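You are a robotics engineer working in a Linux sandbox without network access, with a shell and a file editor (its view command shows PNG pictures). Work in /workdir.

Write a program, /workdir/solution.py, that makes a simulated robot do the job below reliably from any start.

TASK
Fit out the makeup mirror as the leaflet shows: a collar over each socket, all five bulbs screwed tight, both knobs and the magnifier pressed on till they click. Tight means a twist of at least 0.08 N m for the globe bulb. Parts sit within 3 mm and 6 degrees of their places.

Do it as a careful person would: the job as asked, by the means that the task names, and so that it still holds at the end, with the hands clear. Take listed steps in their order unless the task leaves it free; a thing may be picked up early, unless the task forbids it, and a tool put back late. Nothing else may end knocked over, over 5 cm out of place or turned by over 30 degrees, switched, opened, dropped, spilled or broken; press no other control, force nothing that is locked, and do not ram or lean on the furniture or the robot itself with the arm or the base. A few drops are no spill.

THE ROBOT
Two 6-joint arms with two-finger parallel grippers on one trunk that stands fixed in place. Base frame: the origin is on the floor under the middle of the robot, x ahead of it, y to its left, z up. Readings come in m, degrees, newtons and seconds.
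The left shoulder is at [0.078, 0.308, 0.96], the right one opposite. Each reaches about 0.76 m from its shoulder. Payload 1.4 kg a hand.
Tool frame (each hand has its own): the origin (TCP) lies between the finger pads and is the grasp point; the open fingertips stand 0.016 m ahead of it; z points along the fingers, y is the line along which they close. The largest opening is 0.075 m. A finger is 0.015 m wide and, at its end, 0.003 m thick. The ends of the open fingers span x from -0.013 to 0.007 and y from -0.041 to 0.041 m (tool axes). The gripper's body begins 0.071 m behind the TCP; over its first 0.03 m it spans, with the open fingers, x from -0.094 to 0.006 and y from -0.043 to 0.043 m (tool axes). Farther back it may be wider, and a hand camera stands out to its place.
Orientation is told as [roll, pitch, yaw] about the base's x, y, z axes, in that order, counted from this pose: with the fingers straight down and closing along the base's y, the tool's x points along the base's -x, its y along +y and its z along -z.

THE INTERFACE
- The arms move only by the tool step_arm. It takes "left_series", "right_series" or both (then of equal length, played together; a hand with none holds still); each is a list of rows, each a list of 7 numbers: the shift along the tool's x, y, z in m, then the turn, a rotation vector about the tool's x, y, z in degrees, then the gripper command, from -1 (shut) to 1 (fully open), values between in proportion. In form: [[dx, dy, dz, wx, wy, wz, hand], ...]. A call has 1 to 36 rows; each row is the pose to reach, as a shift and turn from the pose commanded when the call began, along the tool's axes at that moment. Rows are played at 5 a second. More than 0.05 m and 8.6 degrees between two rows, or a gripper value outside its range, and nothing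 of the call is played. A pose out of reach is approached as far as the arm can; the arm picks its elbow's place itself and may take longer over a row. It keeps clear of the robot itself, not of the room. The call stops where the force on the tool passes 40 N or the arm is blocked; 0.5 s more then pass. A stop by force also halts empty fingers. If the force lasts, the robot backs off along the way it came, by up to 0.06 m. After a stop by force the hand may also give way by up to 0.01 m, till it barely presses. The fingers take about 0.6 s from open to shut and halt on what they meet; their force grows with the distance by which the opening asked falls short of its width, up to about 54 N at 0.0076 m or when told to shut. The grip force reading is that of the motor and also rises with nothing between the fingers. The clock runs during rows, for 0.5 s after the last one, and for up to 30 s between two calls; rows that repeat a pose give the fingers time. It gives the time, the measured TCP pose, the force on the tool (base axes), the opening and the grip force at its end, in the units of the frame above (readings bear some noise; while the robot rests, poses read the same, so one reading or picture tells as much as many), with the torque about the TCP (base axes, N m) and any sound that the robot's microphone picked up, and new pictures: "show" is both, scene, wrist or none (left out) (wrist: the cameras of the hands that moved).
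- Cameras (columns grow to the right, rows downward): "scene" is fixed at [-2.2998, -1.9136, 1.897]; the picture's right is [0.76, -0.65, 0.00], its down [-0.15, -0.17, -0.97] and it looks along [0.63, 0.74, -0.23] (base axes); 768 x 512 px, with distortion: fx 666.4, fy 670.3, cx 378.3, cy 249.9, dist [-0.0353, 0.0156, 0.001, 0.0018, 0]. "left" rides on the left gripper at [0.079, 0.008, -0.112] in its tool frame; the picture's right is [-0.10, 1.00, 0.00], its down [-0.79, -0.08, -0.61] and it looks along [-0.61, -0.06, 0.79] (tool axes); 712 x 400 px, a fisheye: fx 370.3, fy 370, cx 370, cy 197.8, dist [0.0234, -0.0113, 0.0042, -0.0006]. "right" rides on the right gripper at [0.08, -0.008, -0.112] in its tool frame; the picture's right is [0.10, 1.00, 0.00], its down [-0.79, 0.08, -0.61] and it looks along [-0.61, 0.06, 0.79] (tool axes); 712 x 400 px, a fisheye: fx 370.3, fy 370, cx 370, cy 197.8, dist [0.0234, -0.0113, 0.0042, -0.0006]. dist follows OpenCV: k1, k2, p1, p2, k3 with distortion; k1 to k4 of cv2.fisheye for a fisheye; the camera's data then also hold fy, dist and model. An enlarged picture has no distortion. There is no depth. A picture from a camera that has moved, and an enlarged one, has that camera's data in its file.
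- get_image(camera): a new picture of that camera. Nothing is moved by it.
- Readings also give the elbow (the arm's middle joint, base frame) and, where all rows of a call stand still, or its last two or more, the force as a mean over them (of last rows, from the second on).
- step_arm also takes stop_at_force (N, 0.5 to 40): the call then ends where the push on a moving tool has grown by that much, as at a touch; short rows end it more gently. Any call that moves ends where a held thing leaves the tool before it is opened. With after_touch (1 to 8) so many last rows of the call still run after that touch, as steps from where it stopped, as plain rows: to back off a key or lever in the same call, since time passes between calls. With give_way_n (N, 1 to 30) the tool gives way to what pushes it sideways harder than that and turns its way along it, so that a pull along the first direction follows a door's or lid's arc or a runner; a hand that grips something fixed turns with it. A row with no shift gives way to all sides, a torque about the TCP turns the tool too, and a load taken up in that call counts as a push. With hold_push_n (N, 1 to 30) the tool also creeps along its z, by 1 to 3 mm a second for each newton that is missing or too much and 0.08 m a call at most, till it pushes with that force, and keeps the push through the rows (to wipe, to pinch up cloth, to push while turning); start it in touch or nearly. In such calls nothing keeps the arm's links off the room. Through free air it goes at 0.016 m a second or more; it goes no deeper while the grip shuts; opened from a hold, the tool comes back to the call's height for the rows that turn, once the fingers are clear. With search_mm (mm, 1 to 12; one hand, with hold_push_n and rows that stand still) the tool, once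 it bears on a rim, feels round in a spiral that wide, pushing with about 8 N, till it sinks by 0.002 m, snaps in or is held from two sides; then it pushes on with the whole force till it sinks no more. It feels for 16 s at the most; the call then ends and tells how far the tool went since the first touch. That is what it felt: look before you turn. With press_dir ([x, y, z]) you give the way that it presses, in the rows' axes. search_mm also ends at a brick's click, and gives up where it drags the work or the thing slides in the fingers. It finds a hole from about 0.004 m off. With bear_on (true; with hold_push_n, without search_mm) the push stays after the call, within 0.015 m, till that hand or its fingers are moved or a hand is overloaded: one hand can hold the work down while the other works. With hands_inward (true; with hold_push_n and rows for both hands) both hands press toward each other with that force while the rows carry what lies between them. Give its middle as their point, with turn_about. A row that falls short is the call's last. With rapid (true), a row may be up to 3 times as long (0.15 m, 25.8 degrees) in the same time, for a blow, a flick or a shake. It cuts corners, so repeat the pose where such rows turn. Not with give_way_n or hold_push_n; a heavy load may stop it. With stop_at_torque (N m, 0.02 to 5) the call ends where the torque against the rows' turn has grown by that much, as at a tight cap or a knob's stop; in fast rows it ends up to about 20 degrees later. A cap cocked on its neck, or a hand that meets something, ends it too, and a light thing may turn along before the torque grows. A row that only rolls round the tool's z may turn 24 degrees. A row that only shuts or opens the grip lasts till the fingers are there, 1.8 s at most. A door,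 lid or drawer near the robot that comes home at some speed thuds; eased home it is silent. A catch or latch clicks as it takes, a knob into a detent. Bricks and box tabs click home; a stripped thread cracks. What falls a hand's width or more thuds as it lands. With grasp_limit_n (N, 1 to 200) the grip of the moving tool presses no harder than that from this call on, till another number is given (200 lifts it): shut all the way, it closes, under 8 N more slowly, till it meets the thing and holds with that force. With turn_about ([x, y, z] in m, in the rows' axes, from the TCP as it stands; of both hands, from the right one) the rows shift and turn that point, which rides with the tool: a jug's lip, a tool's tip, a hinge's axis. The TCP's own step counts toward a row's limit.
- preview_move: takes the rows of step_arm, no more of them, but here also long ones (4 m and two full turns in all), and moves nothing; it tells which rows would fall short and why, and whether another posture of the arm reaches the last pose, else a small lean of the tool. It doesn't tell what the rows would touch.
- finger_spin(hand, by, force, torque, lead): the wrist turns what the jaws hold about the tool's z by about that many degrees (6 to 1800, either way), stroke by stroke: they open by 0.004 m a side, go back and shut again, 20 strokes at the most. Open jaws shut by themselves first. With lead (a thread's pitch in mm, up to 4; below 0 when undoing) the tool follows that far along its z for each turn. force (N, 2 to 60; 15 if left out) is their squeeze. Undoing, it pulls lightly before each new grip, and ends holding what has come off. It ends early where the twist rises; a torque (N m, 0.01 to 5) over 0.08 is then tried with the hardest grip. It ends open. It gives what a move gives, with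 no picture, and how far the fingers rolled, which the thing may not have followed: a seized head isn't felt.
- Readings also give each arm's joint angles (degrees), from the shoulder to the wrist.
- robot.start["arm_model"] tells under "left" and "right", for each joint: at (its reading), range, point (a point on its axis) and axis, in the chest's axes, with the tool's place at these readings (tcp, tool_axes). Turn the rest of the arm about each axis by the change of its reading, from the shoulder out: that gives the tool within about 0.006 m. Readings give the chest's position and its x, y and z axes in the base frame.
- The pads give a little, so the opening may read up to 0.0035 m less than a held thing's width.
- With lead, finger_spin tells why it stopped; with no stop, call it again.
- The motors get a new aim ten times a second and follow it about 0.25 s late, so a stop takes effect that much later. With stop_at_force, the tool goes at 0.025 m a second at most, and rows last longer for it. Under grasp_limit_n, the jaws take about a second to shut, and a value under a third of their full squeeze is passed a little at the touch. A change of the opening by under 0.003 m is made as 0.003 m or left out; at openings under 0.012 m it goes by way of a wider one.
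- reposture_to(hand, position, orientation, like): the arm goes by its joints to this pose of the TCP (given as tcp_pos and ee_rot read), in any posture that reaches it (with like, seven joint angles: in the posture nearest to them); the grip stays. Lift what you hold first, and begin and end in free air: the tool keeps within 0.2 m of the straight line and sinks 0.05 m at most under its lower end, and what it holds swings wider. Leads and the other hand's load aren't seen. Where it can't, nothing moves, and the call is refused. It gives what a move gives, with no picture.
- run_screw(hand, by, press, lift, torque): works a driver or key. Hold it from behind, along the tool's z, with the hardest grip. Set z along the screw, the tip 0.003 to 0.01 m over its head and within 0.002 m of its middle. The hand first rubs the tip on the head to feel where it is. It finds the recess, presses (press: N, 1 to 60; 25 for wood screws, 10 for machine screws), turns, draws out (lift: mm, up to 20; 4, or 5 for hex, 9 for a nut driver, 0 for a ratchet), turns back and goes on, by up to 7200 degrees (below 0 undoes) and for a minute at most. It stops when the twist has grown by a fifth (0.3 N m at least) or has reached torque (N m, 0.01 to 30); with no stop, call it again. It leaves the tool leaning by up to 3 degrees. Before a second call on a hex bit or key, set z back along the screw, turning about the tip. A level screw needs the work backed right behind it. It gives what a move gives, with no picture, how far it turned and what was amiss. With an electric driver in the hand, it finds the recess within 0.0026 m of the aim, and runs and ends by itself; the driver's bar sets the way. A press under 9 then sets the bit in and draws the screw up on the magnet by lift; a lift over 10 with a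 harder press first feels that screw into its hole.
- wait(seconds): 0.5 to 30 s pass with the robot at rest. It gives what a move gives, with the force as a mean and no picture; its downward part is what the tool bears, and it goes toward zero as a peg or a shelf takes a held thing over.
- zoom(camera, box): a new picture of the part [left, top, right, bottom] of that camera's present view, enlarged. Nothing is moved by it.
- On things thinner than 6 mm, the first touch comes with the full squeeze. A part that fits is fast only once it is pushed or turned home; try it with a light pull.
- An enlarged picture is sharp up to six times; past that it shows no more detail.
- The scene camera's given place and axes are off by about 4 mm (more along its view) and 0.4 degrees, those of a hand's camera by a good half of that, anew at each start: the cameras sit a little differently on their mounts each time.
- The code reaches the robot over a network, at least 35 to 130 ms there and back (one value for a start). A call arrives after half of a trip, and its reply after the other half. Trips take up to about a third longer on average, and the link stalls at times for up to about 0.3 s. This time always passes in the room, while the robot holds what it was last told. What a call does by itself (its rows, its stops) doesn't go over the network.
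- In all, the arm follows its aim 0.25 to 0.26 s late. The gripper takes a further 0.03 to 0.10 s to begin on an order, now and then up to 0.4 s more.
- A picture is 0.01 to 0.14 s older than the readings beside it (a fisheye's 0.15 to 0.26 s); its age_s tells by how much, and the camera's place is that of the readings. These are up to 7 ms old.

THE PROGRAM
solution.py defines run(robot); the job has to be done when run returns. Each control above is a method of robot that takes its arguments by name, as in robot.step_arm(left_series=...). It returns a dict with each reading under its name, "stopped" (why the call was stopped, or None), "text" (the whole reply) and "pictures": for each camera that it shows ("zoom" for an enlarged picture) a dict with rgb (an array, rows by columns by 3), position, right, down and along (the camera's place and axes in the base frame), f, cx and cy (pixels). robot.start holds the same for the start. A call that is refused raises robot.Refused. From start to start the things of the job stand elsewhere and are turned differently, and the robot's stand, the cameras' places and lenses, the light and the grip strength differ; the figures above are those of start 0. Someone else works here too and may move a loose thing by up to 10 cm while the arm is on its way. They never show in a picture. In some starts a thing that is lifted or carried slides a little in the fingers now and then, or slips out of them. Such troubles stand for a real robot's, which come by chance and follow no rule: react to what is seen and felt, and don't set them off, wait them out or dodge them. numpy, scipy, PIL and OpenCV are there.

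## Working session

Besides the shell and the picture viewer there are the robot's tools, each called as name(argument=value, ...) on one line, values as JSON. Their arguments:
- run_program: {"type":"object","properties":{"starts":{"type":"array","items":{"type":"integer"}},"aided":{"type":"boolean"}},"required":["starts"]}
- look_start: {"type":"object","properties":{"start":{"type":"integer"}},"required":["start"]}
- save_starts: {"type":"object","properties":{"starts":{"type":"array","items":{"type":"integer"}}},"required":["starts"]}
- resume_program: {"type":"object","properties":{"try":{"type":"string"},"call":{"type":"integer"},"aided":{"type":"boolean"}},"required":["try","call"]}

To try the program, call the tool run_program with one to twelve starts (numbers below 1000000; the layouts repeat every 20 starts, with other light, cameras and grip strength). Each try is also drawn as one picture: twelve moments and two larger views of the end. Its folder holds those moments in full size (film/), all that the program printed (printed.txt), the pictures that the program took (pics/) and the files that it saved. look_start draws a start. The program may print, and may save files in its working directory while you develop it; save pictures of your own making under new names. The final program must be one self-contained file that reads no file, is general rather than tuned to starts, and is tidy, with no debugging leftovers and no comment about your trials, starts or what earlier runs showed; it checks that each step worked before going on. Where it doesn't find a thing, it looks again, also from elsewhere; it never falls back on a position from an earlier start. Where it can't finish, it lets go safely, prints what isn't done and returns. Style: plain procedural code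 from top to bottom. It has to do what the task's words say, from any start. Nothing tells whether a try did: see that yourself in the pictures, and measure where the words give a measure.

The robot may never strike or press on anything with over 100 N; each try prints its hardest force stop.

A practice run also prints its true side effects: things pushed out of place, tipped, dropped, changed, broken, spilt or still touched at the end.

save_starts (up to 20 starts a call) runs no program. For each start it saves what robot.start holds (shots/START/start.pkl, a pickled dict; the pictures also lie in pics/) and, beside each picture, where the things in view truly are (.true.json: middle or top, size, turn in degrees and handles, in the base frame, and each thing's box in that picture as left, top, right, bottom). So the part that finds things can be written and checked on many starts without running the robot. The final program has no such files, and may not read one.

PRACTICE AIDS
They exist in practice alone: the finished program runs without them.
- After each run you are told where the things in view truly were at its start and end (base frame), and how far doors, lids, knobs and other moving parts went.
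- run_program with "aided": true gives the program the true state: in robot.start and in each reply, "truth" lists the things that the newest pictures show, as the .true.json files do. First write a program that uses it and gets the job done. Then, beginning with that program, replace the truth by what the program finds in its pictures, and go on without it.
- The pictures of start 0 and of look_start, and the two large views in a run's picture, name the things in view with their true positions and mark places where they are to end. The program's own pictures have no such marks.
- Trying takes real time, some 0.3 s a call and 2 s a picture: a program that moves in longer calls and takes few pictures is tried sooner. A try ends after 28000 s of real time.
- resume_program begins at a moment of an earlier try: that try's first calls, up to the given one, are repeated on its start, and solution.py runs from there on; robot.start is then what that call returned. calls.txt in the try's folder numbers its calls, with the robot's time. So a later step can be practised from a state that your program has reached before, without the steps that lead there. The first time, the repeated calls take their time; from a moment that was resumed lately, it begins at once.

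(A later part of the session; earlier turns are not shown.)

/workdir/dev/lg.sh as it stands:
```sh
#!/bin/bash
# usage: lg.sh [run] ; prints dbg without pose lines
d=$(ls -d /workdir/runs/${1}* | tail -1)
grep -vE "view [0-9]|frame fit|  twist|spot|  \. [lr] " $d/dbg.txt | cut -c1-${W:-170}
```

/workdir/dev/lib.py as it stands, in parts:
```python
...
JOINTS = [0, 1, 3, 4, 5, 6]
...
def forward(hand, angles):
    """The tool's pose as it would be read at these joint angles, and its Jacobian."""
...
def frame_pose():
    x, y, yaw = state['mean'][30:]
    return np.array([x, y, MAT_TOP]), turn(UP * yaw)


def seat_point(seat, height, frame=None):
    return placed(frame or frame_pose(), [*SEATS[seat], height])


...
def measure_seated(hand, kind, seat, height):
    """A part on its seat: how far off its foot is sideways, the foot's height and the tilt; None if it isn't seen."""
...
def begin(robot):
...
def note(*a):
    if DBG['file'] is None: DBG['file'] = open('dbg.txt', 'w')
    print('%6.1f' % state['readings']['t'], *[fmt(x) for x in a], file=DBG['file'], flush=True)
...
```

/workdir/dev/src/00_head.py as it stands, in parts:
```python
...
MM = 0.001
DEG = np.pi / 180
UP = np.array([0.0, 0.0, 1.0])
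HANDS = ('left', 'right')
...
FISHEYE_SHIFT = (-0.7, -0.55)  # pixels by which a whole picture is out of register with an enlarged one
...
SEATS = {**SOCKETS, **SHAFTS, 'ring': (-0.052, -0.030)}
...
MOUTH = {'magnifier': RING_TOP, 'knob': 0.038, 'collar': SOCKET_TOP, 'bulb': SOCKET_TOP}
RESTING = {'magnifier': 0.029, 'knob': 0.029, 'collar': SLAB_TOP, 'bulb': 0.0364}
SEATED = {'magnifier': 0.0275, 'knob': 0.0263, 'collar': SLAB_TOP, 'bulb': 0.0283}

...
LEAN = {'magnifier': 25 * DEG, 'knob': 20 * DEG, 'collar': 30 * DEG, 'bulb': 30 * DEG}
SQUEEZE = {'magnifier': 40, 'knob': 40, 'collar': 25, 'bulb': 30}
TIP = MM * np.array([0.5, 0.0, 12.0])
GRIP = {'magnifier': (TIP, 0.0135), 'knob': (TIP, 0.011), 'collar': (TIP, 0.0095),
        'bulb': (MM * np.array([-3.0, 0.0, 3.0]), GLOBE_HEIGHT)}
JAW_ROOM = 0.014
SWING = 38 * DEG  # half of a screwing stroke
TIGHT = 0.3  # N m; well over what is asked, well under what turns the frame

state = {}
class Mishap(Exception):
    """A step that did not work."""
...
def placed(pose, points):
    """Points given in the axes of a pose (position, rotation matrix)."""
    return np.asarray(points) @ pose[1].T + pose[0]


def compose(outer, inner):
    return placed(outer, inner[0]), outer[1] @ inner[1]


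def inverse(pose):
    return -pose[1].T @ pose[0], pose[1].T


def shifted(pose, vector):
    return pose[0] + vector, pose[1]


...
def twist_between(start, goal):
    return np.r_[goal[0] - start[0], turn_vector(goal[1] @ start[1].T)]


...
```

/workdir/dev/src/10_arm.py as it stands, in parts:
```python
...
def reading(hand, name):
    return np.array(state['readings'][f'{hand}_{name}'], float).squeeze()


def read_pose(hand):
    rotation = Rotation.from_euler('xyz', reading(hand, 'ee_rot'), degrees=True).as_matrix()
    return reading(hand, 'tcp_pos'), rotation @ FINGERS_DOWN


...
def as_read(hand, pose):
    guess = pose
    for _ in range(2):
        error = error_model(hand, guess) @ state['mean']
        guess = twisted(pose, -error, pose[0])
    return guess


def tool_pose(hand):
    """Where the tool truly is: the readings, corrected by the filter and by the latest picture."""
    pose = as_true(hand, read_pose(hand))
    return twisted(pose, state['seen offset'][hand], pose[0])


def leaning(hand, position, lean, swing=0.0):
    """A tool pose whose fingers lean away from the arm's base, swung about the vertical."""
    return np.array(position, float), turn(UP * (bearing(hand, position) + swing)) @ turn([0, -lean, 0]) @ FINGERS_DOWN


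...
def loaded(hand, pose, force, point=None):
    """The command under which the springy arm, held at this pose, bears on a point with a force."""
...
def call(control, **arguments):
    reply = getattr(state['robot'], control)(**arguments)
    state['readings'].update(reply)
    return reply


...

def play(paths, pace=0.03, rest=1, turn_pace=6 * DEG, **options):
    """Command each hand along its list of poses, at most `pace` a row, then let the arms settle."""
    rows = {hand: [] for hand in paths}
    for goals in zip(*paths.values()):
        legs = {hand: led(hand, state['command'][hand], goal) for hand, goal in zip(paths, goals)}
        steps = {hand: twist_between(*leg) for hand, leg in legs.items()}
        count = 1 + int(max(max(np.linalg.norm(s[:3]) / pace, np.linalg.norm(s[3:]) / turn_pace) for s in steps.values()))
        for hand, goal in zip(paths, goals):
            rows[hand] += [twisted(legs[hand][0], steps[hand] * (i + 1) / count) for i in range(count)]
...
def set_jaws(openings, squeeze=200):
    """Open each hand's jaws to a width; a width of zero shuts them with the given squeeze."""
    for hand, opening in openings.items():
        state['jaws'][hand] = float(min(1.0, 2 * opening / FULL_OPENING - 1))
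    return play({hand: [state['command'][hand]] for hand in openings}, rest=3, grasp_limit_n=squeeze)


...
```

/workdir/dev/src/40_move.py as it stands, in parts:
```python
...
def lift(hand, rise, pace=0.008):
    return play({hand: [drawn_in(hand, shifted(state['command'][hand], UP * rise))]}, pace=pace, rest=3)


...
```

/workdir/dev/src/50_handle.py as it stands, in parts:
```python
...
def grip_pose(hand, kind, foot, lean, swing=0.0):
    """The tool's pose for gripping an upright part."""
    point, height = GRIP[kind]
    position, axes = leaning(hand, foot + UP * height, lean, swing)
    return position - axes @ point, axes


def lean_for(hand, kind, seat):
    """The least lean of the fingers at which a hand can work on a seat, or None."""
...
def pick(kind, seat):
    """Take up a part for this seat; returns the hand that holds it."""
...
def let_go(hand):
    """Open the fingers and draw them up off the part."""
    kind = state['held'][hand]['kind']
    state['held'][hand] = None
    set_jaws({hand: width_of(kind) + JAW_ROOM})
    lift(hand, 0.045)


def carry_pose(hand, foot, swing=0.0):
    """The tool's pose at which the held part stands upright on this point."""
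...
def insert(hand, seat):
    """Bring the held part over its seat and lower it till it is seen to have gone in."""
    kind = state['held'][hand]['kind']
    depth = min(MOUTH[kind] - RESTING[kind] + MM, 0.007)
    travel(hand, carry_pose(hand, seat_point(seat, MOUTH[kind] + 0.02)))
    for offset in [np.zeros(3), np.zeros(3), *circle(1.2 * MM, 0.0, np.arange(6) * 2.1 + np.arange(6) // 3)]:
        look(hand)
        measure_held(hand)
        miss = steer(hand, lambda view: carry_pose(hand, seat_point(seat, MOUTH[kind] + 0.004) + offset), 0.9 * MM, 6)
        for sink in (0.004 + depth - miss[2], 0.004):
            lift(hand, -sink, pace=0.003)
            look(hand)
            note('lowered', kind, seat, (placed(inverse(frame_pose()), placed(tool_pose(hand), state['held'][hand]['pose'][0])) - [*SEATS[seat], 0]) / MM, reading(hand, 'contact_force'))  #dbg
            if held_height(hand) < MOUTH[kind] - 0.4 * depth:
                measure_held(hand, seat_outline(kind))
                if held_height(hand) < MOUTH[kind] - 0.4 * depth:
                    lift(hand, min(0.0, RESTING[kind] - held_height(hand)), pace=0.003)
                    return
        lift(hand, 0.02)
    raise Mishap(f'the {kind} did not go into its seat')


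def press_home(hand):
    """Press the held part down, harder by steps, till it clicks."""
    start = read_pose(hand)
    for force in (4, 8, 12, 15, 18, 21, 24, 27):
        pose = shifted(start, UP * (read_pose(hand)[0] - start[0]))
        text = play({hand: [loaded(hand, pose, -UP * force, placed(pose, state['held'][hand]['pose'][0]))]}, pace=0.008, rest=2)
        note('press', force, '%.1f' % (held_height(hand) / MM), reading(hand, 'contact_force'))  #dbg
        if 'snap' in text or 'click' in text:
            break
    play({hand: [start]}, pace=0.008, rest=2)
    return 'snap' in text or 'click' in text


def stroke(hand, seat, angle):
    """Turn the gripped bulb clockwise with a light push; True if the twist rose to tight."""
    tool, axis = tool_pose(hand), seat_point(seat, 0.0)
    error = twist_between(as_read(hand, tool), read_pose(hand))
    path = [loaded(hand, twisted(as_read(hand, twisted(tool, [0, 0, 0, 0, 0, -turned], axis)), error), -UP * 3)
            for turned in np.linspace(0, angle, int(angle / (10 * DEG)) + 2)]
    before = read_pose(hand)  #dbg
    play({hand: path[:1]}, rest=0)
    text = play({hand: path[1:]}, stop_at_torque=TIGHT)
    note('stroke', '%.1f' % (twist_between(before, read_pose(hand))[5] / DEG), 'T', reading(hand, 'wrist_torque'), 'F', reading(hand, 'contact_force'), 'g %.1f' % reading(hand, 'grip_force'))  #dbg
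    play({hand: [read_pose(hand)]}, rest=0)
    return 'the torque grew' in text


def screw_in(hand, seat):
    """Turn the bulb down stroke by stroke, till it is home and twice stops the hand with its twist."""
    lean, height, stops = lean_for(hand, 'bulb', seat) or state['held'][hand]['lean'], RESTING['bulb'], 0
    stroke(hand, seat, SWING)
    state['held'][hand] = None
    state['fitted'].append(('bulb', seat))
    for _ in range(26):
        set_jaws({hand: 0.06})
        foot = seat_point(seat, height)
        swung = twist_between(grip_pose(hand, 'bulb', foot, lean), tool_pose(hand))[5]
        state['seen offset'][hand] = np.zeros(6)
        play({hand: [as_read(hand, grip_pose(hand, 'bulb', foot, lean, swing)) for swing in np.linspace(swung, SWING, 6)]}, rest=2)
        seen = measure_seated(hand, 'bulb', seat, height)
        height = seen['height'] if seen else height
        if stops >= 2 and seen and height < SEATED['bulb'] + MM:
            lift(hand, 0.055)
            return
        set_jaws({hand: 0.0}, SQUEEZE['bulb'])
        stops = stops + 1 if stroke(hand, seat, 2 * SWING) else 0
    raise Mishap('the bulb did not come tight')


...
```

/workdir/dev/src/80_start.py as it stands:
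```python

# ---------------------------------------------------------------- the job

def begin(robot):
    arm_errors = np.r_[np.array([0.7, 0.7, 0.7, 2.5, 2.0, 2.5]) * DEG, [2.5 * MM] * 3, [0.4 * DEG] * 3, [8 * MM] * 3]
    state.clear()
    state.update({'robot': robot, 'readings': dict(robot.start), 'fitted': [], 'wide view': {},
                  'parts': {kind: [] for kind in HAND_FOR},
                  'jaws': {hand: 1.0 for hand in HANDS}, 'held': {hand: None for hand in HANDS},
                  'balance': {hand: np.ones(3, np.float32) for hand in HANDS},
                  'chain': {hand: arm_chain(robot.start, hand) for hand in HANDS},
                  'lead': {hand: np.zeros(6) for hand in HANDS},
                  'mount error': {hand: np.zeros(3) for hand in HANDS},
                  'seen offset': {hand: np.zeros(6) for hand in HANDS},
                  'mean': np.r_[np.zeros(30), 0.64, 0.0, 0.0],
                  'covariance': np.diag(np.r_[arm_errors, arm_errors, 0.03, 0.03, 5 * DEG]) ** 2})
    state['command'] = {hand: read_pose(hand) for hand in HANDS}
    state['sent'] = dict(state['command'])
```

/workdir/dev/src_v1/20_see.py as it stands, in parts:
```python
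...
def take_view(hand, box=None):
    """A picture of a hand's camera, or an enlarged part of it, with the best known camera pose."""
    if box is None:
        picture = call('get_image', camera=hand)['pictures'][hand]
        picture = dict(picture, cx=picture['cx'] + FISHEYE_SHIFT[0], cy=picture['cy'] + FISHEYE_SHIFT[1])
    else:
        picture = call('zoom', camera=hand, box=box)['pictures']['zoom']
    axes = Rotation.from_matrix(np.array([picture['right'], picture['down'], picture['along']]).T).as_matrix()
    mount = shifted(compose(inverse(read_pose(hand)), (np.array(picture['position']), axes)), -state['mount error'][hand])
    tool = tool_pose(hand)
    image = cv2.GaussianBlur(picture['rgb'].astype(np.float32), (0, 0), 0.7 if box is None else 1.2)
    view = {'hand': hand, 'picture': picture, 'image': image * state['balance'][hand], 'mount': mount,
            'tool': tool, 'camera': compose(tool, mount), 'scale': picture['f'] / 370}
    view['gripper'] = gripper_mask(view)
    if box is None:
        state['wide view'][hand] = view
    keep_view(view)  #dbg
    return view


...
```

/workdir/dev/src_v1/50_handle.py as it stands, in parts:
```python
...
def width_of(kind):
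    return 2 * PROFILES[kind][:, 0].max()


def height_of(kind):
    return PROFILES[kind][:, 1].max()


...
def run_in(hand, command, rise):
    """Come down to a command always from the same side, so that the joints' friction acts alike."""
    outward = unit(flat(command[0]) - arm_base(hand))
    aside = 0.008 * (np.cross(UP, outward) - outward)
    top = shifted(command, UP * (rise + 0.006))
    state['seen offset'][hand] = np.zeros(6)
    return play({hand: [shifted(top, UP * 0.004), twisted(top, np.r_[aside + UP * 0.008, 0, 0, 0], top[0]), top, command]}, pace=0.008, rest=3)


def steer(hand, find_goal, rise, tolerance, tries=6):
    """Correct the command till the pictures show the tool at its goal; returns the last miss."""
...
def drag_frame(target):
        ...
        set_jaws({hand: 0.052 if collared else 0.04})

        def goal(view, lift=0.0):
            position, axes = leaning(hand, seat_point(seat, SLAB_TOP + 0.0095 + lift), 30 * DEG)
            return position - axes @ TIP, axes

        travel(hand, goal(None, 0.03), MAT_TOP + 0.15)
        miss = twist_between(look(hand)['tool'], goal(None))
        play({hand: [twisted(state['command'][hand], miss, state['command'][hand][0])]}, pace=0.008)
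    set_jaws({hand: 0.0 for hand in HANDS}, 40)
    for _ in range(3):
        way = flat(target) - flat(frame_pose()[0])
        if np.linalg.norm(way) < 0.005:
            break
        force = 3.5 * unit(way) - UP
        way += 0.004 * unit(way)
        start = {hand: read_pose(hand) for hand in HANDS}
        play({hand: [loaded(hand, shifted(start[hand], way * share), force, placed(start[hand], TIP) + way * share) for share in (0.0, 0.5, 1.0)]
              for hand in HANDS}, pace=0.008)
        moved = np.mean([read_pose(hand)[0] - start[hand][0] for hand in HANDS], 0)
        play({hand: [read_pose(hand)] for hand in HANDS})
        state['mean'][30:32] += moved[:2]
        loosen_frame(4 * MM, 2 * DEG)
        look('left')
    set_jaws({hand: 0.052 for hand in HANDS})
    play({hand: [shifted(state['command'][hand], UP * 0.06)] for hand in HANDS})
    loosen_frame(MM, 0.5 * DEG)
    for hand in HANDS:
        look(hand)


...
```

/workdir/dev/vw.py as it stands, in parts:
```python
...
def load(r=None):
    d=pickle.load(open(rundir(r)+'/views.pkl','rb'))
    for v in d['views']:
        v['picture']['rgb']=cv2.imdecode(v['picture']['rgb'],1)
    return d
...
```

View /workdir/pics/m.png

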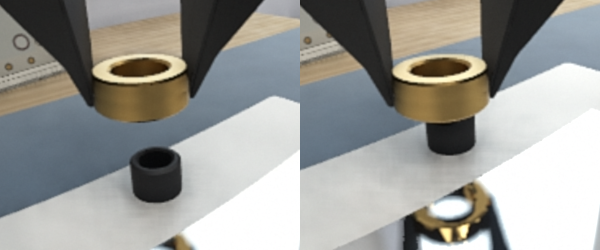

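```bash
cd /workdir
python3 - <<'EOF'
p='dev/src/10_arm.py'; s=open(p).read()
s=s.replace("def play(paths, pace=0.03, rest=1,","def play(paths, pace=0.03, rest=3,")
s=s.replace("for hand in openings}, rest=3, grasp_limit_n=squeeze)","for hand in openings}, grasp_limit_n=squeeze)")
open(p,'w').write(s)

p='dev/src/20_see.py'; s=open(p).read()
old=s[s.index("    if box is None:\n        picture = call('get_image'"):s.index("    tool = tool_pose(hand)\n    image")]
new='''    for _ in range(3):
        if box is None:
            picture = call('get_image', camera=hand)['pictures'][hand]
            picture = dict(picture, cx=picture['cx'] + FISHEYE_SHIFT[0], cy=picture['cy'] + FISHEYE_SHIFT[1])
        else:
            picture = call('zoom', camera=hand, box=box)['pictures']['zoom']
        axes = Rotation.from_matrix(np.array([picture['right'], picture['down'], picture['along']]).T).as_matrix()
        mount = compose(inverse(read_pose(hand)), (np.array(picture['position']), axes))
        if np.linalg.norm(mount[0] - state['camera place'][hand]) < 0.5 * MM:
            break
        note('UNSETTLED', (mount[0] - state['camera place'][hand]) / MM)  #dbg
        call('wait', seconds=0.5)
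    mount = shifted(mount, -state['mount error'][hand])
'''
s=s.replace(old,new)
s=s.replace('''"""A picture of a hand's camera, or an enlarged part of it, with the best known camera pose."""''','''"""A picture of a hand's camera at rest, or an enlarged part of it, with the best known camera pose."""''')
open(p,'w').write(s)

p='dev/src/80_start.py'; s=open(p).read()
s=s.replace("""    state['sent'] = dict(state['command'])
""","""    state['sent'] = dict(state['command'])
    state['camera place'] = {hand: placed(inverse(read_pose(hand)), robot.start['pictures'][hand]['position']) for hand in HANDS}
""")
open(p,'w').write(s)

p='dev/src/00_head.py'; s=open(p).read()
s=s.replace("GRIP = {'magnifier': (TIP, 0.0135), 'knob': (TIP, 0.011), 'collar': (TIP, 0.0095),","GRIP = {'magnifier': (TIP, 0.0145), 'knob': (TIP, 0.012), 'collar': (TIP, 0.0105),")
s=s.replace("RESTING = {'magnifier': 0.029, 'knob': 0.029,","RESTING = {'magnifier': 0.0285, 'knob': 0.028,")
s=s.replace("SEATED = {'magnifier': 0.0275, 'knob': 0.0263,","SEATED = {'magnifier': 0.0275, 'knob': 0.026,")
s=s.replace("JAW_ROOM = 0.014\n","JAW_ROOM = 0.014\nPRESS_POINT = MM * np.array([4.0, 0.0, 16.6])\n")
open(p,'w').write(s)

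p='dev/src/40_move.py'; s=open(p).read()
s=s.replace(", pace=pace, rest=3)",", pace=pace)").replace("pace=0.008, rest=3)","pace=0.008)")
open(p,'w').write(s)

p='dev/src/50_handle.py'; s=open(p).read()
old=s[s.index("def press_home("):s.index("def stroke(")]
new='''def press_home(hand, kind, seat):
    """Press on a part in its seat with the shut fingertips, harder by steps; True once it clicks."""
    lean = lean_for(hand, kind, seat) or LEAN[kind]

    def goal(rise):
        position, axes = leaning(hand, seat_point(seat, RESTING[kind] + height_of(kind) + rise), lean)
        return position - axes @ PRESS_POINT, axes

    set_jaws({hand: 0.0}, 20)
    miss = steer(hand, lambda view: goal(0.005), 2 * MM, 4)
    lift(hand, miss[2] - 0.008, pace=0.003)
    start = read_pose(hand)
    for force in (4, 8, 12, 15, 18, 21, 24, 28):
        pose = shifted(start, UP * (read_pose(hand)[0] - start[0]))
        text = play({hand: [loaded(hand, pose, -UP * force, placed(pose, PRESS_POINT))]}, pace=0.008, rest=2)
        note('press', force, (placed(inverse(frame_pose()), placed(tool_pose(hand), PRESS_POINT)) - [*SEATS[seat], 0]) / MM, reading(hand, 'contact_force'))  #dbg
        if 'snap' in text or 'click' in text:
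            break
    play({hand: [start, shifted(start, UP * 0.03)]}, pace=0.008, rest=0)
    set_jaws({hand: width_of(kind) + JAW_ROOM})
    return 'snap' in text or 'click' in text


'''
s=s.replace(old,new)
old=s[s.index("    for _ in range(26):"):]
new='''    for count in range(26):
        set_jaws({hand: 0.06})
        foot = seat_point(seat, height)
        swung = twist_between(grip_pose(hand, 'bulb', foot, lean), tool_pose(hand))[5]
        state['seen offset'][hand] = np.zeros(6)
        play({hand: [as_read(hand, grip_pose(hand, 'bulb', foot, lean, swing)) for swing in np.linspace(swung, SWING, 6)]})
        if stops or count % 4 == 0:
            seen = measure_seated(hand, 'bulb', seat, height)
            height = seen['height'] if seen else height
            if stops >= 2 and seen and height < SEATED['bulb'] + MM:
                lift(hand, 0.055)
                return
        set_jaws({hand: 0.0}, SQUEEZE['bulb'])
        stops = stops + 1 if stroke(hand, seat, 2 * SWING) else 0
        height = max(SEATED['bulb'], height - PITCH * SWING / np.pi)
    raise Mishap('the bulb did not come tight')


def fit_part(kind, seat):
    hand = pick(kind, seat)
    insert(hand, seat)
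    if kind == 'bulb':
        return screw_in(hand, seat)
    let_go(hand)
    state['fitted'].append((kind, seat))
    seen = measure_seated(hand, kind, seat, RESTING[kind])
    clicked = kind == 'collar' or press_home(hand, kind, seat)
    if kind != 'collar':
        seen = measure_seated(hand, kind, seat, SEATED[kind])
    if not (clicked and seen and seen['aside'] < 2.5 * MM and seen['height'] < SEATED[kind] + 1.5 * MM and seen['tilt'] < 4 * DEG):
        note('NOT SEATED', kind, seat, clicked, seen)  #dbg

'''
s=s.replace(old,new)
s=s.replace("text = play({hand: path[1:]}, stop_at_torque=TIGHT)","text = play({hand: path[1:]}, rest=1, stop_at_torque=TIGHT)")
s=s.replace("    lift(hand, 0.045)\n\n\ndef carry_pose","    lift(hand, 0.03)\n\n\ndef carry_pose")
s=s.replace("        lift(hand, 0.02)\n    raise Mishap(f'the {kind} did not go","        lift(hand, 0.03)\n    raise Mishap(f'the {kind} did not go")
s=s.replace("MOUTH[kind] + 0.02)))","MOUTH[kind] + 0.025)))")
open(p,'w').write(s)
p='dev/src/00_head.py'; s=open(p).read()
s=s.replace("SWING = 38","PITCH = 0.0028\nSWING = 38")
open(p,'w').write(s)
EOF
dev/build.sh m_full.py
```

```text
(no output)
```

run_program(starts=[1,2,3], aided=true)

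```text
start 1: the program ran to its end; ended at 568 s after 585 calls; force stops 0; side effects: glam collar is still touched; picture: runs/021_start1/film.png
truly, at the start (base frame, m): makeup mirror frame middle [0.64, -0.01, 0.769], turned -90.0 degrees; bulb collar middle [0.475, 0.17, 0.755], turned -90.0 degrees; bulb collar middle [0.475, 0.24, 0.755], turned -90.0 degrees; bulb collar middle [0.545, 0.24, 0.755], turned -90.0 degrees; bulb collar middle [0.475, 0.31, 0.755], turned -90.0 degrees; bulb collar middle [0.545, 0.17, 0.755], turned -90.0 degrees; globe bulb middle [0.478, -0.196, 0.784], turned -90.0 degrees; globe bulb middle [0.478, -0.26, 0.784], turned -90.0 degrees; globe bulb middle [0.478, -0.324, 0.784], turned -90.0 degrees; globe bulb middle [0.542, -0.228, 0.784], turned -90.0 degrees; globe bulb middle [0.542, -0.292, 0.784], turned -90.0 degrees; dimmer knob middle [0.475, -0.395, 0.757], turned -90.0 degrees; dimmer knob middle [0.535, -0.395, 0.757], turned -90.0 degrees; round magnifier middle [0.55, 0.32, 0.757], turned -90.0 degrees; bulb holder middle [0.51, -0.26, 0.758], turned -90.0 degrees
truly, at the end (base frame, m): makeup mirror frame middle [0.476, -0.014, 0.769], turned -90.0 degrees; bulb collar middle [0.582, -0.006, 0.799], turned -103.0 degrees; bulb collar middle [0.475, 0.24, 0.755], turned -90.0 degrees; bulb collar middle [0.545, 0.24, 0.755], turned -90.0 degrees; bulb collar middle [0.475, 0.31, 0.755], turned -90.0 degrees; bulb collar middle [0.545, 0.17, 0.755], turned -90.0 degrees; globe bulb middle [0.478, -0.196, 0.784], turned -90.0 degrees; globe bulb middle [0.478, -0.26, 0.784], turned -90.0 degrees; globe bulb middle [0.478, -0.324, 0.784], turned -90.0 degrees; globe bulb middle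 [0.542, -0.228, 0.784], turned -90.0 degrees; globe bulb middle [0.542, -0.292, 0.784], turned -90.0 degrees; dimmer knob middle [0.356, 0.026, 0.783], turned -37.0 degrees; dimmer knob middle [0.356, -0.054, 0.783], turned -47.0 degrees; round magnifier middle [0.424, -0.044, 0.784], turned -130.0 degrees; blue felt board middle [0.615, -0.01, 0.744], turned -90.0 degrees; bulb holder middle [0.51, -0.26, 0.758], turned -90.0 degrees

start 2: the program ran to its end; ended at 2738 s after 2349 calls; force stops 0; side effects: none; picture: runs/021_start2/film.png
truly, at the start (base frame, m): makeup mirror frame middle [0.639, -0.025, 0.769], turned -90.0 degrees; bulb collar middle [0.474, 0.155, 0.755], turned -90.0 degrees; bulb collar middle [0.474, 0.225, 0.755], turned -90.0 degrees; bulb collar middle [0.544, 0.225, 0.755], turned -90.0 degrees; bulb collar middle [0.475, 0.295, 0.755], turned -90.0 degrees; bulb collar middle [0.544, 0.155, 0.755], turned -90.0 degrees; globe bulb middle [0.476, -0.211, 0.784], turned -90.0 degrees; globe bulb middle [0.476, -0.275, 0.784], turned -90.0 degrees; globe bulb middle [0.476, -0.339, 0.784], turned -90.0 degrees; globe bulb middle [0.54, -0.243, 0.784], turned -90.0 degrees; globe bulb middle [0.54, -0.307, 0.784], turned -90.0 degrees; dimmer knob middle [0.473, -0.41, 0.757], turned -90.0 degrees; dimmer knob middle [0.533, -0.41, 0.757], turned -90.0 degrees; round magnifier middle [0.55, 0.305, 0.757], turned -90.0 degrees; bulb holder middle [0.508, -0.275, 0.758], turned -90.0 degrees; blue felt board middle [0.614, -0.025, 0.744], turned -90.0 degrees
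truly, at the end (base frame, m): makeup mirror frame middle [0.636, -0.019, 0.769], turned -86.0 degrees; bulb collar middle [0.752, -0.011, 0.781], turned -98.0 degrees; bulb collar middle [0.693, -0.113, 0.781], turned -117.0 degrees; bulb collar middle [0.569, 0.074, 0.781], turned -109.0 degrees; bulb collar middle [0.678, 0.082, 0.781], turned -112.0 degrees; bulb collar middle [0.583, -0.122, 0.781], turned -121.0 degrees; globe bulb middle [0.679, 0.082, 0.806], turned -56.0 degrees; globe bulb middle [0.753, -0.011, 0.806], turned -59.0 degrees; globe bulb middle [0.693, -0.114, 0.806], turned -59.0 degrees; globe bulb middle [0.569, 0.074, 0.806], turned -51.0 degrees; globe bulb middle [0.583, -0.121, 0.806], turned -60.0 degrees; dimmer knob middle [0.514, 0.012, 0.783], turned -32.0 degrees; dimmer knob middle [0.519, -0.068, 0.783], turned -40.0 degrees; round magnifier middle [0.586, -0.053, 0.784], turned -125.0 degrees; bulb holder middle [0.499, -0.276, 0.758], turned -90.0 degrees

start 3: the program ran to its end; ended at 2318 s after 1642 calls; force stops 0; side effects: none; picture: runs/021_start3/film.png
truly, at the start (base frame, m): makeup mirror frame middle [0.64, -0.01, 0.769], turned -90.0 degrees; bulb collar middle [0.475, 0.17, 0.755], turned -90.0 degrees; bulb collar middle [0.475, 0.24, 0.755], turned -90.0 degrees; bulb collar middle [0.545, 0.24, 0.755], turned -90.0 degrees; bulb collar middle [0.475, 0.31, 0.755], turned -90.0 degrees; bulb collar middle [0.545, 0.17, 0.755], turned -90.0 degrees; globe bulb middle [0.478, -0.196, 0.784], turned -90.0 degrees; globe bulb middle [0.478, -0.26, 0.784], turned -90.0 degrees; globe bulb middle [0.478, -0.324, 0.784], turned -90.0 degrees; globe bulb middle [0.542, -0.228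, 0.784], turned -90.0 degrees; globe bulb middle [0.542, -0.292, 0.784], turned -90.0 degrees; dimmer knob middle [0.475, -0.395, 0.757], turned -90.0 degrees; dimmer knob middle [0.535, -0.395, 0.757], turned -90.0 degrees; round magnifier middle [0.55, 0.32, 0.757], turned -90.0 degrees; bulb holder middle [0.51, -0.26, 0.758], turned -90.0 degrees
truly, at the end (base frame, m): makeup mirror frame middle [0.641, -0.013, 0.769], turned -93.0 degrees; bulb collar middle [0.758, -0.02, 0.781], turned -107.0 degrees; bulb collar middle [0.685, -0.114, 0.781], turned -127.0 degrees; bulb collar middle [0.587, 0.088, 0.781], turned -119.0 degrees; bulb collar middle [0.696, 0.082, 0.781], turned -121.0 degrees; bulb collar middle [0.575, -0.107, 0.781], turned -128.0 degrees; globe bulb middle [0.697, 0.082, 0.806], turned -67.0 degrees; globe bulb middle [0.758, -0.02, 0.806], turned -69.0 degrees; globe bulb middle [0.686, -0.114, 0.806], turned -67.0 degrees; globe bulb middle [0.576, -0.107, 0.806], turned -77.0 degrees; globe bulb middle [0.587, 0.088, 0.806], turned -51.0 degrees; dimmer knob middle [0.524, 0.034, 0.783], turned -42.0 degrees; dimmer knob middle [0.519, -0.046, 0.783], turned -51.0 degrees; round magnifier middle [0.588, -0.04, 0.784], turned -133.0 degrees; bulb holder middle [0.502, -0.261, 0.758], turned -90.0 degrees
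```

```bash
cd /workdir; ls runs | tail -3; dev/lg.sh 021_start1 | grep -vE "miss|held|stroke|seated bulb|press|mount|parts|at grip" | cut -c1-130 | head -90
```

```text
021_start1
021_start2
021_start3
   7.3 UNSETTLED [0.2979 -0.8452 -0.4746]
   8.4 UNSETTLED [0.3856 -0.8058 -0.5021]
   9.5 UNSETTLED [0.2979 -0.8452 -0.4746]
  17.8 UNSETTLED [-0.0411 0.4783 -0.2996]
  18.9 UNSETTLED [-0.0205 0.4781 -0.2018]
  25.2 UNSETTLED [-0.3986 -0.4980 0.5942]
  26.4 UNSETTLED [-0.3529 -0.5852 0.5768]
  27.4 UNSETTLED [-0.3986 -0.4980 0.5942]
  28.6 UNSETTLED [-0.3195 -0.5865 0.6710]
  29.7 UNSETTLED [-0.3652 -0.4993 0.6884]
  30.8 UNSETTLED [-0.5156 -0.5846 0.5350]
  31.9 UNSETTLED [-0.3997 -0.5370 0.6005]
  33.0 UNSETTLED [-0.4821 -0.5859 0.6292]
  34.1 UNSETTLED [-0.3997 -0.5370 0.6005]
  38.2 UNSETTLED [-0.044 -1.119 0.456]
  39.3 UNSETTLED [-0.001 -1.029 0.445]
  40.4 UNSETTLED [-0.001 -1.029 0.445]
  48.8 UNSETTLED [0.1096 0.6105 0.4735]
  49.9 UNSETTLED [0.0161 0.6353 0.4989]
  51.0 UNSETTLED [0.0161 0.6353 0.4989]
  52.1 home [0.6493 -0.0163 0.7480] [np.float64(0.19900000000000007), np.float64(0.19800000000000006)] [([0.64, -0.01, 0.769], 0, 
  70.9 UNSETTLED [0.1811 -0.0931 -0.4940]
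  72.0 UNSETTLED [0.1811 -0.0931 -0.4940]
  73.1 UNSETTLED [0.1429 -0.1836 -0.4753]
  82.6 UNSETTLED [-0.296 -0.291 1.227]
  83.7 UNSETTLED [-0.398 -0.282 1.055]
  84.7 UNSETTLED [-0.370 -0.191 1.161]
 100.0 UNSETTLED [0.2314 -0.1060 -0.5283]
 101.2 UNSETTLED [0.1518 -0.0644 -0.4843]
 102.2 UNSETTLED [0.1518 -0.0644 -0.4843]
 103.3 UNSETTLED [-0.376 -0.422 1.138]
 104.5 UNSETTLED [-0.294 -0.390 1.091]
 105.6 UNSETTLED [-0.325 -0.427 1.223]
 106.7 frame [0.5753 -0.0197 0.7480] -0.2579 [([0.565, -0.014, 0.769], 0, -90.0)]
 106.7 ====  magnifier ring
 106.7 plan magnifier ring left [0.5620 0.3152 0.7483] lean 25 swing 0 room 23.5
 119.6 UNSETTLED [0.4289 0.0085 -0.2788]
 130.9 UNSETTLED [0.6334 -0.4403 0.0869]
 134.9 UNSETTLED [0.1258 -0.6673 -0.2941]
 136.0 UNSETTLED [-0.0061 -0.4838 -0.2315]
 142.3 UNSETTLED [0.4208 -0.6369 -0.2388]
 143.4 UNSETTLED [0.3609 -0.7135 -0.2156]
 144.5 UNSETTLED [0.4320 -0.7777 -0.2442]
 145.6 lowered magnifier ring [1.4 -1.3 35.6] [-0.200 1.200 0.000]
 147.3 UNSETTLED [0.2484 -0.4465 -0.4000]
 148.4 UNSETTLED [0.2484 -0.4465 -0.4000]
 149.5 UNSETTLED [0.2860 -0.4472 -0.3074]
 150.6 lowered magnifier ring [2.6 -2.7 33.3] [-3.6 2.1 1.4]
 152.6 UNSETTLED [0.1204 -0.5594 -0.2309]
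 153.7 UNSETTLED [0.1805 -0.4828 -0.2537]
 154.8 UNSETTLED [0.1805 -0.4828 -0.2537]
 155.9 UNSETTLED [0.1805 -0.4828 -0.2537]
 157.1 UNSETTLED [0.1805 -0.4828 -0.2537]
 158.2 UNSETTLED [0.2165 -0.4833 -0.1604]
 159.3 UNSETTLED [0.1805 -0.4828 -0.2537]
 160.5 UNSETTLED [0.2165 -0.4833 -0.1604]
 161.6 UNSETTLED [0.3119 -0.4705 -0.3044]
 165.3 UNSETTLED [-0.9818 -0.6034 -0.9632]
 166.4 UNSETTLED [0.0365 -0.4854 -0.2778]
 167.5 UNSETTLED [0.0733 -0.4864 -0.1848]
 172.7    !! ["left hand out of reach, approached as far as the arm can: row 2 (row 2: the arm can't take that pose from this post
 172.7 UNSETTLED [0.6843 -0.3209 0.8099]
 173.8 UNSETTLED [0.5336 -0.6625 -0.2551]
 174.9 UNSETTLED [0.4986 -0.4653 -0.3358]
 179.1 UNSETTLED [0.1764 -0.4435 -0.2312]
 180.2 UNSETTLED [0.2089 -0.4434 -0.1366]
 181.3 UNSETTLED [0.1459 -0.4306 -0.3223]
 183.5    !! ["left hand out of reach, approached as far as the arm can: row 2 (row 2: the arm can't take that pose from this post
 183.5 UNSETTLED [0.6822 -0.5100 -0.2420]
 184.6 UNSETTLED [0.2947 -0.4704 0.1195]
 185.7 UNSETTLED [0.3908 -0.3943 0.1900]
 191.1 UNSETTLED [0.2302 -0.5437 -0.3125]
 192.2 UNSETTLED [0.2649 -0.5452 -0.2188]
 193.4 UNSETTLED [0.3258 -0.4688 -0.2401]
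 194.5 lowered magnifier ring [-3.2 3.9 32.6] [-5.1 4.2 1.6]
 196.1 lowered magnifier ring [-0.3 1.4 32.2] [-3.8 3.3 0.4]
 198.2 UNSETTLED [0.3029 -0.5296 -0.6585]
 199.3 UNSETTLED [0.3642 -0.4533 -0.6790]
 200.4 UNSETTLED [0.3029 -0.5296 -0.6585]
 201.5 UNSETTLED [0.2927 -0.3887 -0.6524]
 202.8 UNSETTLED [0.3364 -0.5312 -0.5643]
 206.9 UNSETTLED [0.1097 -0.8279 -0.1728]
 208.1 UNSETTLED [0.0729 -0.8264 -0.2657]
 209.2 UNSETTLED [0.0024 -0.7616 -0.2368]
 211.8 UNSETTLED [0.1734 -0.6056 -0.5148]
 212.9 UNSETTLED [0.1734 -0.6056 -0.5148]
 213.9 UNSETTLED [0.1028 -0.5408 -0.4860]
 215.0 lowered magnifier ring [0.5 0.1 28.6] [-3.9 3.8 -0.1]
 215.0 UNSETTLED [0.1734 -0.6056 -0.5148]
 216.2 UNSETTLED [0.1734 -0.4090 -0.5017]
```

```bash
cd /workdir; for s in 1 2 3; do stat -c '%w %y' runs/021_start$s/dbg.txt runs/021_start$s/solution.py runs/021_start$s/calls.txt; done; nproc; free -g | head -2; du -sh runs/021*; df -h /workdir | tail -1; cat > dev/t14.py <<'EOF'
import sys; sys.path.insert(0,'/workdir/dev')
from lib import *
d=pickle.load(open('/workdir/runs/021_start3/views.pkl','rb'))
class R: start=dict(d['start'],pictures={h:{'position':[0,0,0]} for h in HANDS})
begin(R); chain=state['chain']
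for hand in HANDS:
    rows=[]
    for v in d['views']:
        if v['hand']!=hand or 'model' not in v['picture']: continue
        state.update(pickle.loads(v['state'])); p=v['picture']
        cam=(np.array(p['position']),Rotation.from_matrix(np.array([p['right'],p['down'],p['along']]).T).as_matrix())
        rp=read_pose(hand); m=compose(inverse(rp),cam)
        fk=forward(hand,reading(hand,'joint angles')[JOINTS]*DEG)[0]; m2=compose(inverse(fk),cam)
        rows.append((m,m2,rp,reading(hand,'tcp_pos'),reading(hand,'ee_rot'),p['position'],p['along']))
    for k in (0,1):
        P=np.array([r[k][0] for r in rows]); Rm=Rotation.from_matrix([r[k][1] for r in rows]); w=(Rm*Rm.mean().inv()).as_rotvec()
        print(hand,k,len(rows),P.mean(0)/MM,P.std(0)/MM,w.std(0)/DEG)
        if k==0:
            # tcp implied by camera vs read
            mm=(P.mean(0),Rm.mean().as_matrix())
            e=np.array([twist_between(r[2],compose(compose(r[2],r[0]),inverse(mm))) for r in rows]); print('  implied-read',e[:,:3].std(0)/MM,e[:,3:].std(0)/DEG)
    print(rows[5][3:])
EOF
python3 dev/t14.py
```

```text
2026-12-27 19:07:53.442235154 +0000 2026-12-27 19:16:41.908088183 +0000
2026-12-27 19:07:51.491183669 +0000 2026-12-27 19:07:51.492229232 +0000
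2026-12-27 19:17:07.148087050 +0000 1970-01-01 00:00:00.000000000 +0000
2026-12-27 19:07:52.789562158 +0000 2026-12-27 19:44:12.993255177 +0000
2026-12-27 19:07:50.344112055 +0000 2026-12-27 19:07:50.348639307 +0000
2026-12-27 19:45:20.020011025 +0000 1970-01-01 00:00:00.000000000 +0000
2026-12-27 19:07:53.041085490 +0000 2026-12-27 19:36:57.652266124 +0000
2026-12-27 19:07:51.068112023 +0000 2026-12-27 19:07:51.073457019 +0000
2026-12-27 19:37:57.200030911 +0000 1970-01-01 00:00:00.000000000 +0000
2
               total        used        free      shared  buff/cache   available
Mem:               3           0           3           0           0           3
137M	runs/021_start1
516M	runs/021_start2
415M	runs/021_start3
/dev/vda        252G  3.3G   78G   5% /
left 0 90 [  79.5554    8.3383 -112.2737] [0.242  0.1695 0.1767] [0.0323 0.0314 0.0258]
  implied-read [0.2506 0.1427 0.1644] [0.0307 0.0281 0.0309]
left 1 90 [  79.4376    8.3008 -112.3513] [0.3011 0.2131 0.218 ] [0.0311 0.0486 0.0455]
(array([0.4616, 0.2726, 0.8944]), array([ -2.7, -12.6,   0.4]), array([0.3597, 0.2856, 0.9861]), array([ 0.7672, -0.0905, -0.635 ]))
right 0 120 [  79.0088   -8.6923 -112.7294] [0.3861 0.2242 0.2431] [0.0346 0.0319 0.0268]
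  implied-read [0.3234 0.3053 0.1566] [0.0299 0.0315 0.032 ]
right 1 120 [  78.9598   -8.6807 -112.7025] [0.4406 0.2693 0.279 ] [0.0305 0.0497 0.0422]
(array([ 0.4613, -0.2906,  0.8958]), array([  0.1, -12.7,   3.9]), array([ 0.3606, -0.3066,  0.9884]), array([ 0.7627,  0.1135, -0.6367]))
```

```bash
cd /workdir; sed -i 's/grep -vE "view \[0-9\]/grep -vE "UNSETTLED|view [0-9]/' dev/lg.sh; dev/lg.sh 021_start1 | grep -vE "held|mount|parts|at grip|plan" | awk '$1>125' | cut -c1-118 | head -60
```

```text
 137.1 miss [1.7 -3.5 3.0] [-0.5612 -0.0997 -0.1592]
 140.2 miss [0.2445 -0.8417 0.1994] [-0.029 -0.137 -0.039]
 145.6 lowered magnifier ring [1.4 -1.3 35.6] [-0.200 1.200 0.000]
 150.6 lowered magnifier ring [2.6 -2.7 33.3] [-3.6 2.1 1.4]
 168.6 miss [-0.1 -1.7 -2.8] [0.2217 0.6034 -0.1788]
 171.5 miss [0.7 -2.4 -1.9] [0.138 0.263 0.013]
 172.7    !! ["left hand out of reach, approached as far as the arm can: row 2 (row 2: the arm can't take that pose fr
 176.0 miss [1.3 -0.3 4.8] [-0.6112 -0.2788 0.0812]
 182.4 miss [10.8 -6.3 3.2] [-0.995 -1.763 -0.374]
 183.5    !! ["left hand out of reach, approached as far as the arm can: row 2 (row 2: the arm can't take that pose fr
 186.8 miss [-0.3 2.2 -15.4] [0.109 -0.133 0.043]
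 189.4 miss [5.5 -5.5 3.9] [-1.290 -0.779 0.020]
 194.5 lowered magnifier ring [-3.2 3.9 32.6] [-5.1 4.2 1.6]
 196.1 lowered magnifier ring [-0.3 1.4 32.2] [-3.8 3.3 0.4]
 210.3 miss [0.4 -0.2 7.0] [-0.6134 -0.0730 0.3042]
 215.0 lowered magnifier ring [0.5 0.1 28.6] [-3.9 3.8 -0.1]
 226.7 seated magnifier ring 58 58 0.32 -0.04 z 28.64 tilt [-0.074 0.166] T ([0.513, -0.044, 0.785], 0, -129.0)
 235.7 miss [-1.5 0.9 2.5] [-0.7672 0.0471 0.2002]
 239.2 press 4 [1.0 -0.1 45.0] [-0.5 1.6 7.1]
 240.9 press 8 [0.2 0.5 44.3] [1.0 -0.4 11.5]
 242.7 press 12 [-0.2 1.5 43.6] [-1.9 0.1 14.5]
 244.2 press 15 [-0.6 2.4 42.9] [1.7 -0.3 17.2]
 245.8    !! ['heard: snap']
 245.8 press 18 [-2.2 2.8 41.2] [-2.9 1.4 20.9]
 258.6 seated magnifier ring 58 59 0.25 0.19 z 27.38 tilt [-0.012 0.161] T ([0.513, -0.044, 0.784], 0, -129.0)
 258.6 ====  knob left shaft
 273.5 miss [-0.216 -1.409 0.113] [-0.0955 0.0406 -0.3617]
 315.5 miss [0.240 -0.231 1.203] [0.0063 -0.0607 -0.3052]
 320.9 lowered knob left shaft [0.3 0.6 31.2] [0.800 0.900 1.000]
 339.4 seated knob left shaft 77 80 0.40 0.13 z 26.79 tilt [0.192 0.202] T ([0.444, 0.025, 0.785], 0, -37.0)
 348.7 miss [0.402 1.329 1.335] [0.1461 0.2308 -0.4350]
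 352.1 press 4 [-0.8 -2.2 45.2] [0.8 0.7 6.5]
 353.7 press 8 [-1.2 -3.4 43.9] [0.6 0.8 10.2]
 355.3 press 12 [-2.1 -4.4 42.5] [-2.0 0.0 12.6]
 356.7    !! ['heard: snap']
 356.7 press 15 [-2.0 -4.0 41.5] [-1.0 0.3 16.8]
 368.3 seated knob left shaft 70 80 0.06 0.25 z 25.90 tilt [0.5501 0.2711] T ([0.445, 0.025, 0.783], 0, -37.0)
 368.3 ====  knob right shaft
 380.4 miss [-0.7 -2.8 1.2] [0.0210 0.0960 -0.4392]
 387.6 miss [-0.141 0.853 -1.271] [-0.239 -0.141 0.151]
 429.7 miss [0.337 -0.851 1.737] [0.1949 -0.1694 -0.5299]
 436.0 miss [0.1122 -0.7371 -0.4747] [-0.257 0.165 -0.104]
 441.3 lowered knob right shaft [0.6 0.1 31.7] [0.600 0.900 1.200]
 460.0 seated knob right shaft 76 80 0.97 0.56 z 26.59 tilt [0.067 0.198] T ([0.445, -0.055, 0.785], 0, -47.0)
 469.3 miss [-0.551 -1.337 -1.198] [-0.182 0.184 -0.138]
 472.7 press 4 [-0.3 0.5 45.5] [-1.6 -0.9 4.7]
 474.3 press 8 [-0.7 0.1 44.3] [-0.2 -0.3 8.9]
 475.9    !! ['heard: snap']
 475.9 press 12 [-0.9 -0.4 42.7] [-1.0 -0.4 13.5]
 486.9 seated knob right shaft 71 80 0.32 0.47 z 25.55 tilt [0.4409 0.2583] T ([0.445, -0.055, 0.783], 0, -47.0)
 527.2 frame [0.4853 -0.0206 0.7480] -0.3826 [([0.476, -0.014, 0.769], 0, -90.0)]
 527.2 ====  collar top
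 539.1 miss [1.552 -1.676 0.377] [-0.4778 -0.1007 0.2680]
 545.4 miss [0.842 -1.297 0.550] [-0.214 -0.216 -0.067]
 568.2 MISHAP the left hand did not get where it was sent [('bulb collar', [0.582, -0.006, 0.799], 4), ('bulb collar',
 568.2 Traceback (most recent call last):
  File "solution.py", line 1267, in run
    for seat in ('top', 'far right', 'far left', 'near right', 'near left'): attempt('collar', seat)
                                                                             ~~~~~~~^^^^^^^^^^^^^^^^
  File "solution.py", line 1253, in attempt
```

```bash
cd /workdir; awk '$1>125 && $1<216' runs/021_start1/dbg.txt | grep -E "  \. l|miss|!!" | cut -c1-125 | head -40; awk '$1>546' runs/021_start1/dbg.txt | grep -E "  \. l|miss|!!" | cut -c1-125 | head
```

```text
 130.9       . l [0.5157 -0.0389 0.8314] err [0.9 -3.4 7.0] rot [0.3 -21.9 -40.1] F [0.000 -0.700 1.100] T [0.000 0.010 0.040
 134.9       . l [0.5152 -0.0356 0.8034] err [-1.126 1.055 -0.310] rot [0.7 -20.7 -40.1] F [-3.7 2.2 0.3] T [0.000 0.040 0.02
 137.1 miss [1.7 -3.5 3.0] [-0.5612 -0.0997 -0.1592]
 140.2       . l [0.5176 -0.0393 0.8066] err [-0.4387 0.8238 -0.1307] rot [0.4 -21.1 -40.0] F [0.5000 -0.3000 -0.2000] T [-0.
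 140.2 miss [0.2445 -0.8417 0.1994] [-0.029 -0.137 -0.039]
 142.3       . l [0.5195 -0.0411 0.8053] err [1.5 -1.0 7.7] rot [0.4 -21.6 -40.1] F [0.100 0.100 -0.100] T [0.010 0.020 -0.01
 147.3       . l [0.5196 -0.0417 0.8025] err [1.6 -1.6 8.9] rot [0.4 -22.1 -40.1] F [-3.8 2.3 1.8] T [-0.030 0.020 -0.010] w 
 152.6       . l [0.5148 -0.0377 0.8219] err [-0.027 0.039 -1.730] rot [0.3 -21.1 -40.1] F [2.2 -1.8 -0.4] T [0.000 0.000 -0.
 165.3       . l [0.5162 -0.0369 0.8059] err [-1.354 1.720 0.245] rot [0.5 -20.9 -40.1] F [-5.7 4.8 -1.1] T [-0.020 -0.030 -0
 168.6 miss [-0.1 -1.7 -2.8] [0.2217 0.6034 -0.1788]
 171.5       . l [0.5189 -0.0388 0.8091] err [1.4 1.5 6.2] rot [0.4 -21.3 -40.2] F [-5.2 3.5 0.4] T [-0.020 -0.030 -0.030] w 
 171.5 miss [0.7 -2.4 -1.9] [0.138 0.263 0.013]
 172.7    !! ["left hand out of reach, approached as far as the arm can: row 2 (row 2: the arm can't take that pose from this
 172.7       . l [0.5089 -0.0340 0.7955] err [-9.2 8.7 -5.5] rot [0.3 -17.3 -40.3] F [0.7000 -0.4000 0.1000] T [-0.020 0.100 
 176.0 miss [1.3 -0.3 4.8] [-0.6112 -0.2788 0.0812]
 179.1       . l [0.5114 -0.0364 0.8053] err [1.2 -2.1 5.0] rot [-0.1 -19.0 -39.7] F [-1.5 2.1 -1.0] T [0.040 -0.010 -0.020] 
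 182.4 miss [10.8 -6.3 3.2] [-0.995 -1.763 -0.374]
 183.5    !! ["left hand out of reach, approached as far as the arm can: row 2 (row 2: the arm can't take that pose from this
 183.5       . l [0.5177 -0.0404 0.8200] err [-3.3 0.2 16.5] rot [0.2 -20.9 -40.2] F [-2.7 1.7 1.2] T [-0.050 -0.060 0.000] w
 186.8 miss [-0.3 2.2 -15.4] [0.109 -0.133 0.043]
 189.4       . l [0.5139 -0.0355 0.8038] err [-3.5 2.7 -0.8] rot [0.8 -19.6 -40.5] F [-3.1 3.1 0.3] T [0.010 0.050 -0.020] w 
 189.4 miss [5.5 -5.5 3.9] [-1.290 -0.779 0.020]
 191.1       . l [0.5152 -0.0365 0.8031] err [-2.2 1.7 4.0] rot [0.9 -20.3 -40.5] F [-4.8 3.6 0.6] T [0.020 0.020 -0.020] w 4
 196.1       . l [0.5169 -0.0380 0.8021] err [-0.5 0.2 7.0] rot [1.0 -21.2 -40.5] F [-3.8 3.3 0.4] T [-0.020 0.030 -0.030] w 
 198.2       . l [0.5084 -0.0319 0.8136] err [-2.6 1.5 -11.5] rot [1.0 -19.6 -40.6] F [1.900 -1.900 -1.900] T [-0.020 -0.030 
 206.9       . l [0.5175 -0.0389 0.7992] err [-1.4 0.6 -6.7] rot [0.9 -21.6 -40.7] F [-3.4 4.0 0.2] T [-0.060 0.020 -0.030] w
 210.3 miss [0.4 -0.2 7.0] [-0.6134 -0.0730 0.3042]
 211.8       . l [0.5172 -0.0389 0.7982] err [-1.7 0.6 -5.4] rot [0.9 -21.5 -40.7] F [-3.8 2.5 0.6] T [0.000 0.000 -0.030] w 
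 547.4       . l [0.4726 0.1735 0.7585] err [-1.3 0.8 -2.8] rot [1.7 -33.4 -21.3] F [1.100 0.000 0.700] T [0.030 0.040 0.000]
 552.9       . l [0.4722 0.1730 0.7582] err [-1.7 0.3 -3.1] rot [1.8 -33.3 -21.4] F [0.0000 0.2000 0.6000] T [-0.020 0.010 -0
 555.1       . l [0.4717 0.1736 0.7922] err [-2.2 0.9 -4.1] rot [1.8 -33.1 -21.4] F [0.000 0.200 -1.100] T [-0.020 -0.040 0.0
 565.5       . l [0.5869 -0.0031 0.8093] err [-5.8 4.1 -21.8] rot [2.4 -29.9 -34.8] F [7.1 -4.1 -0.5] T [0.030 0.060 0.000] w
 566.9       . l [0.5869 -0.0029 0.8071] err [-5.8 4.3 -24.0] rot [2.4 -29.8 -34.8] F [6.3 -4.1 -0.7] T [0.040 0.040 0.060] w
 568.2       . l [0.5868 -0.0029 0.8071] err [-5.9 4.3 -24.0] rot [2.4 -29.8 -34.8] F [6.3 -3.1 -0.8] T [-0.020 0.060 0.050] 
```

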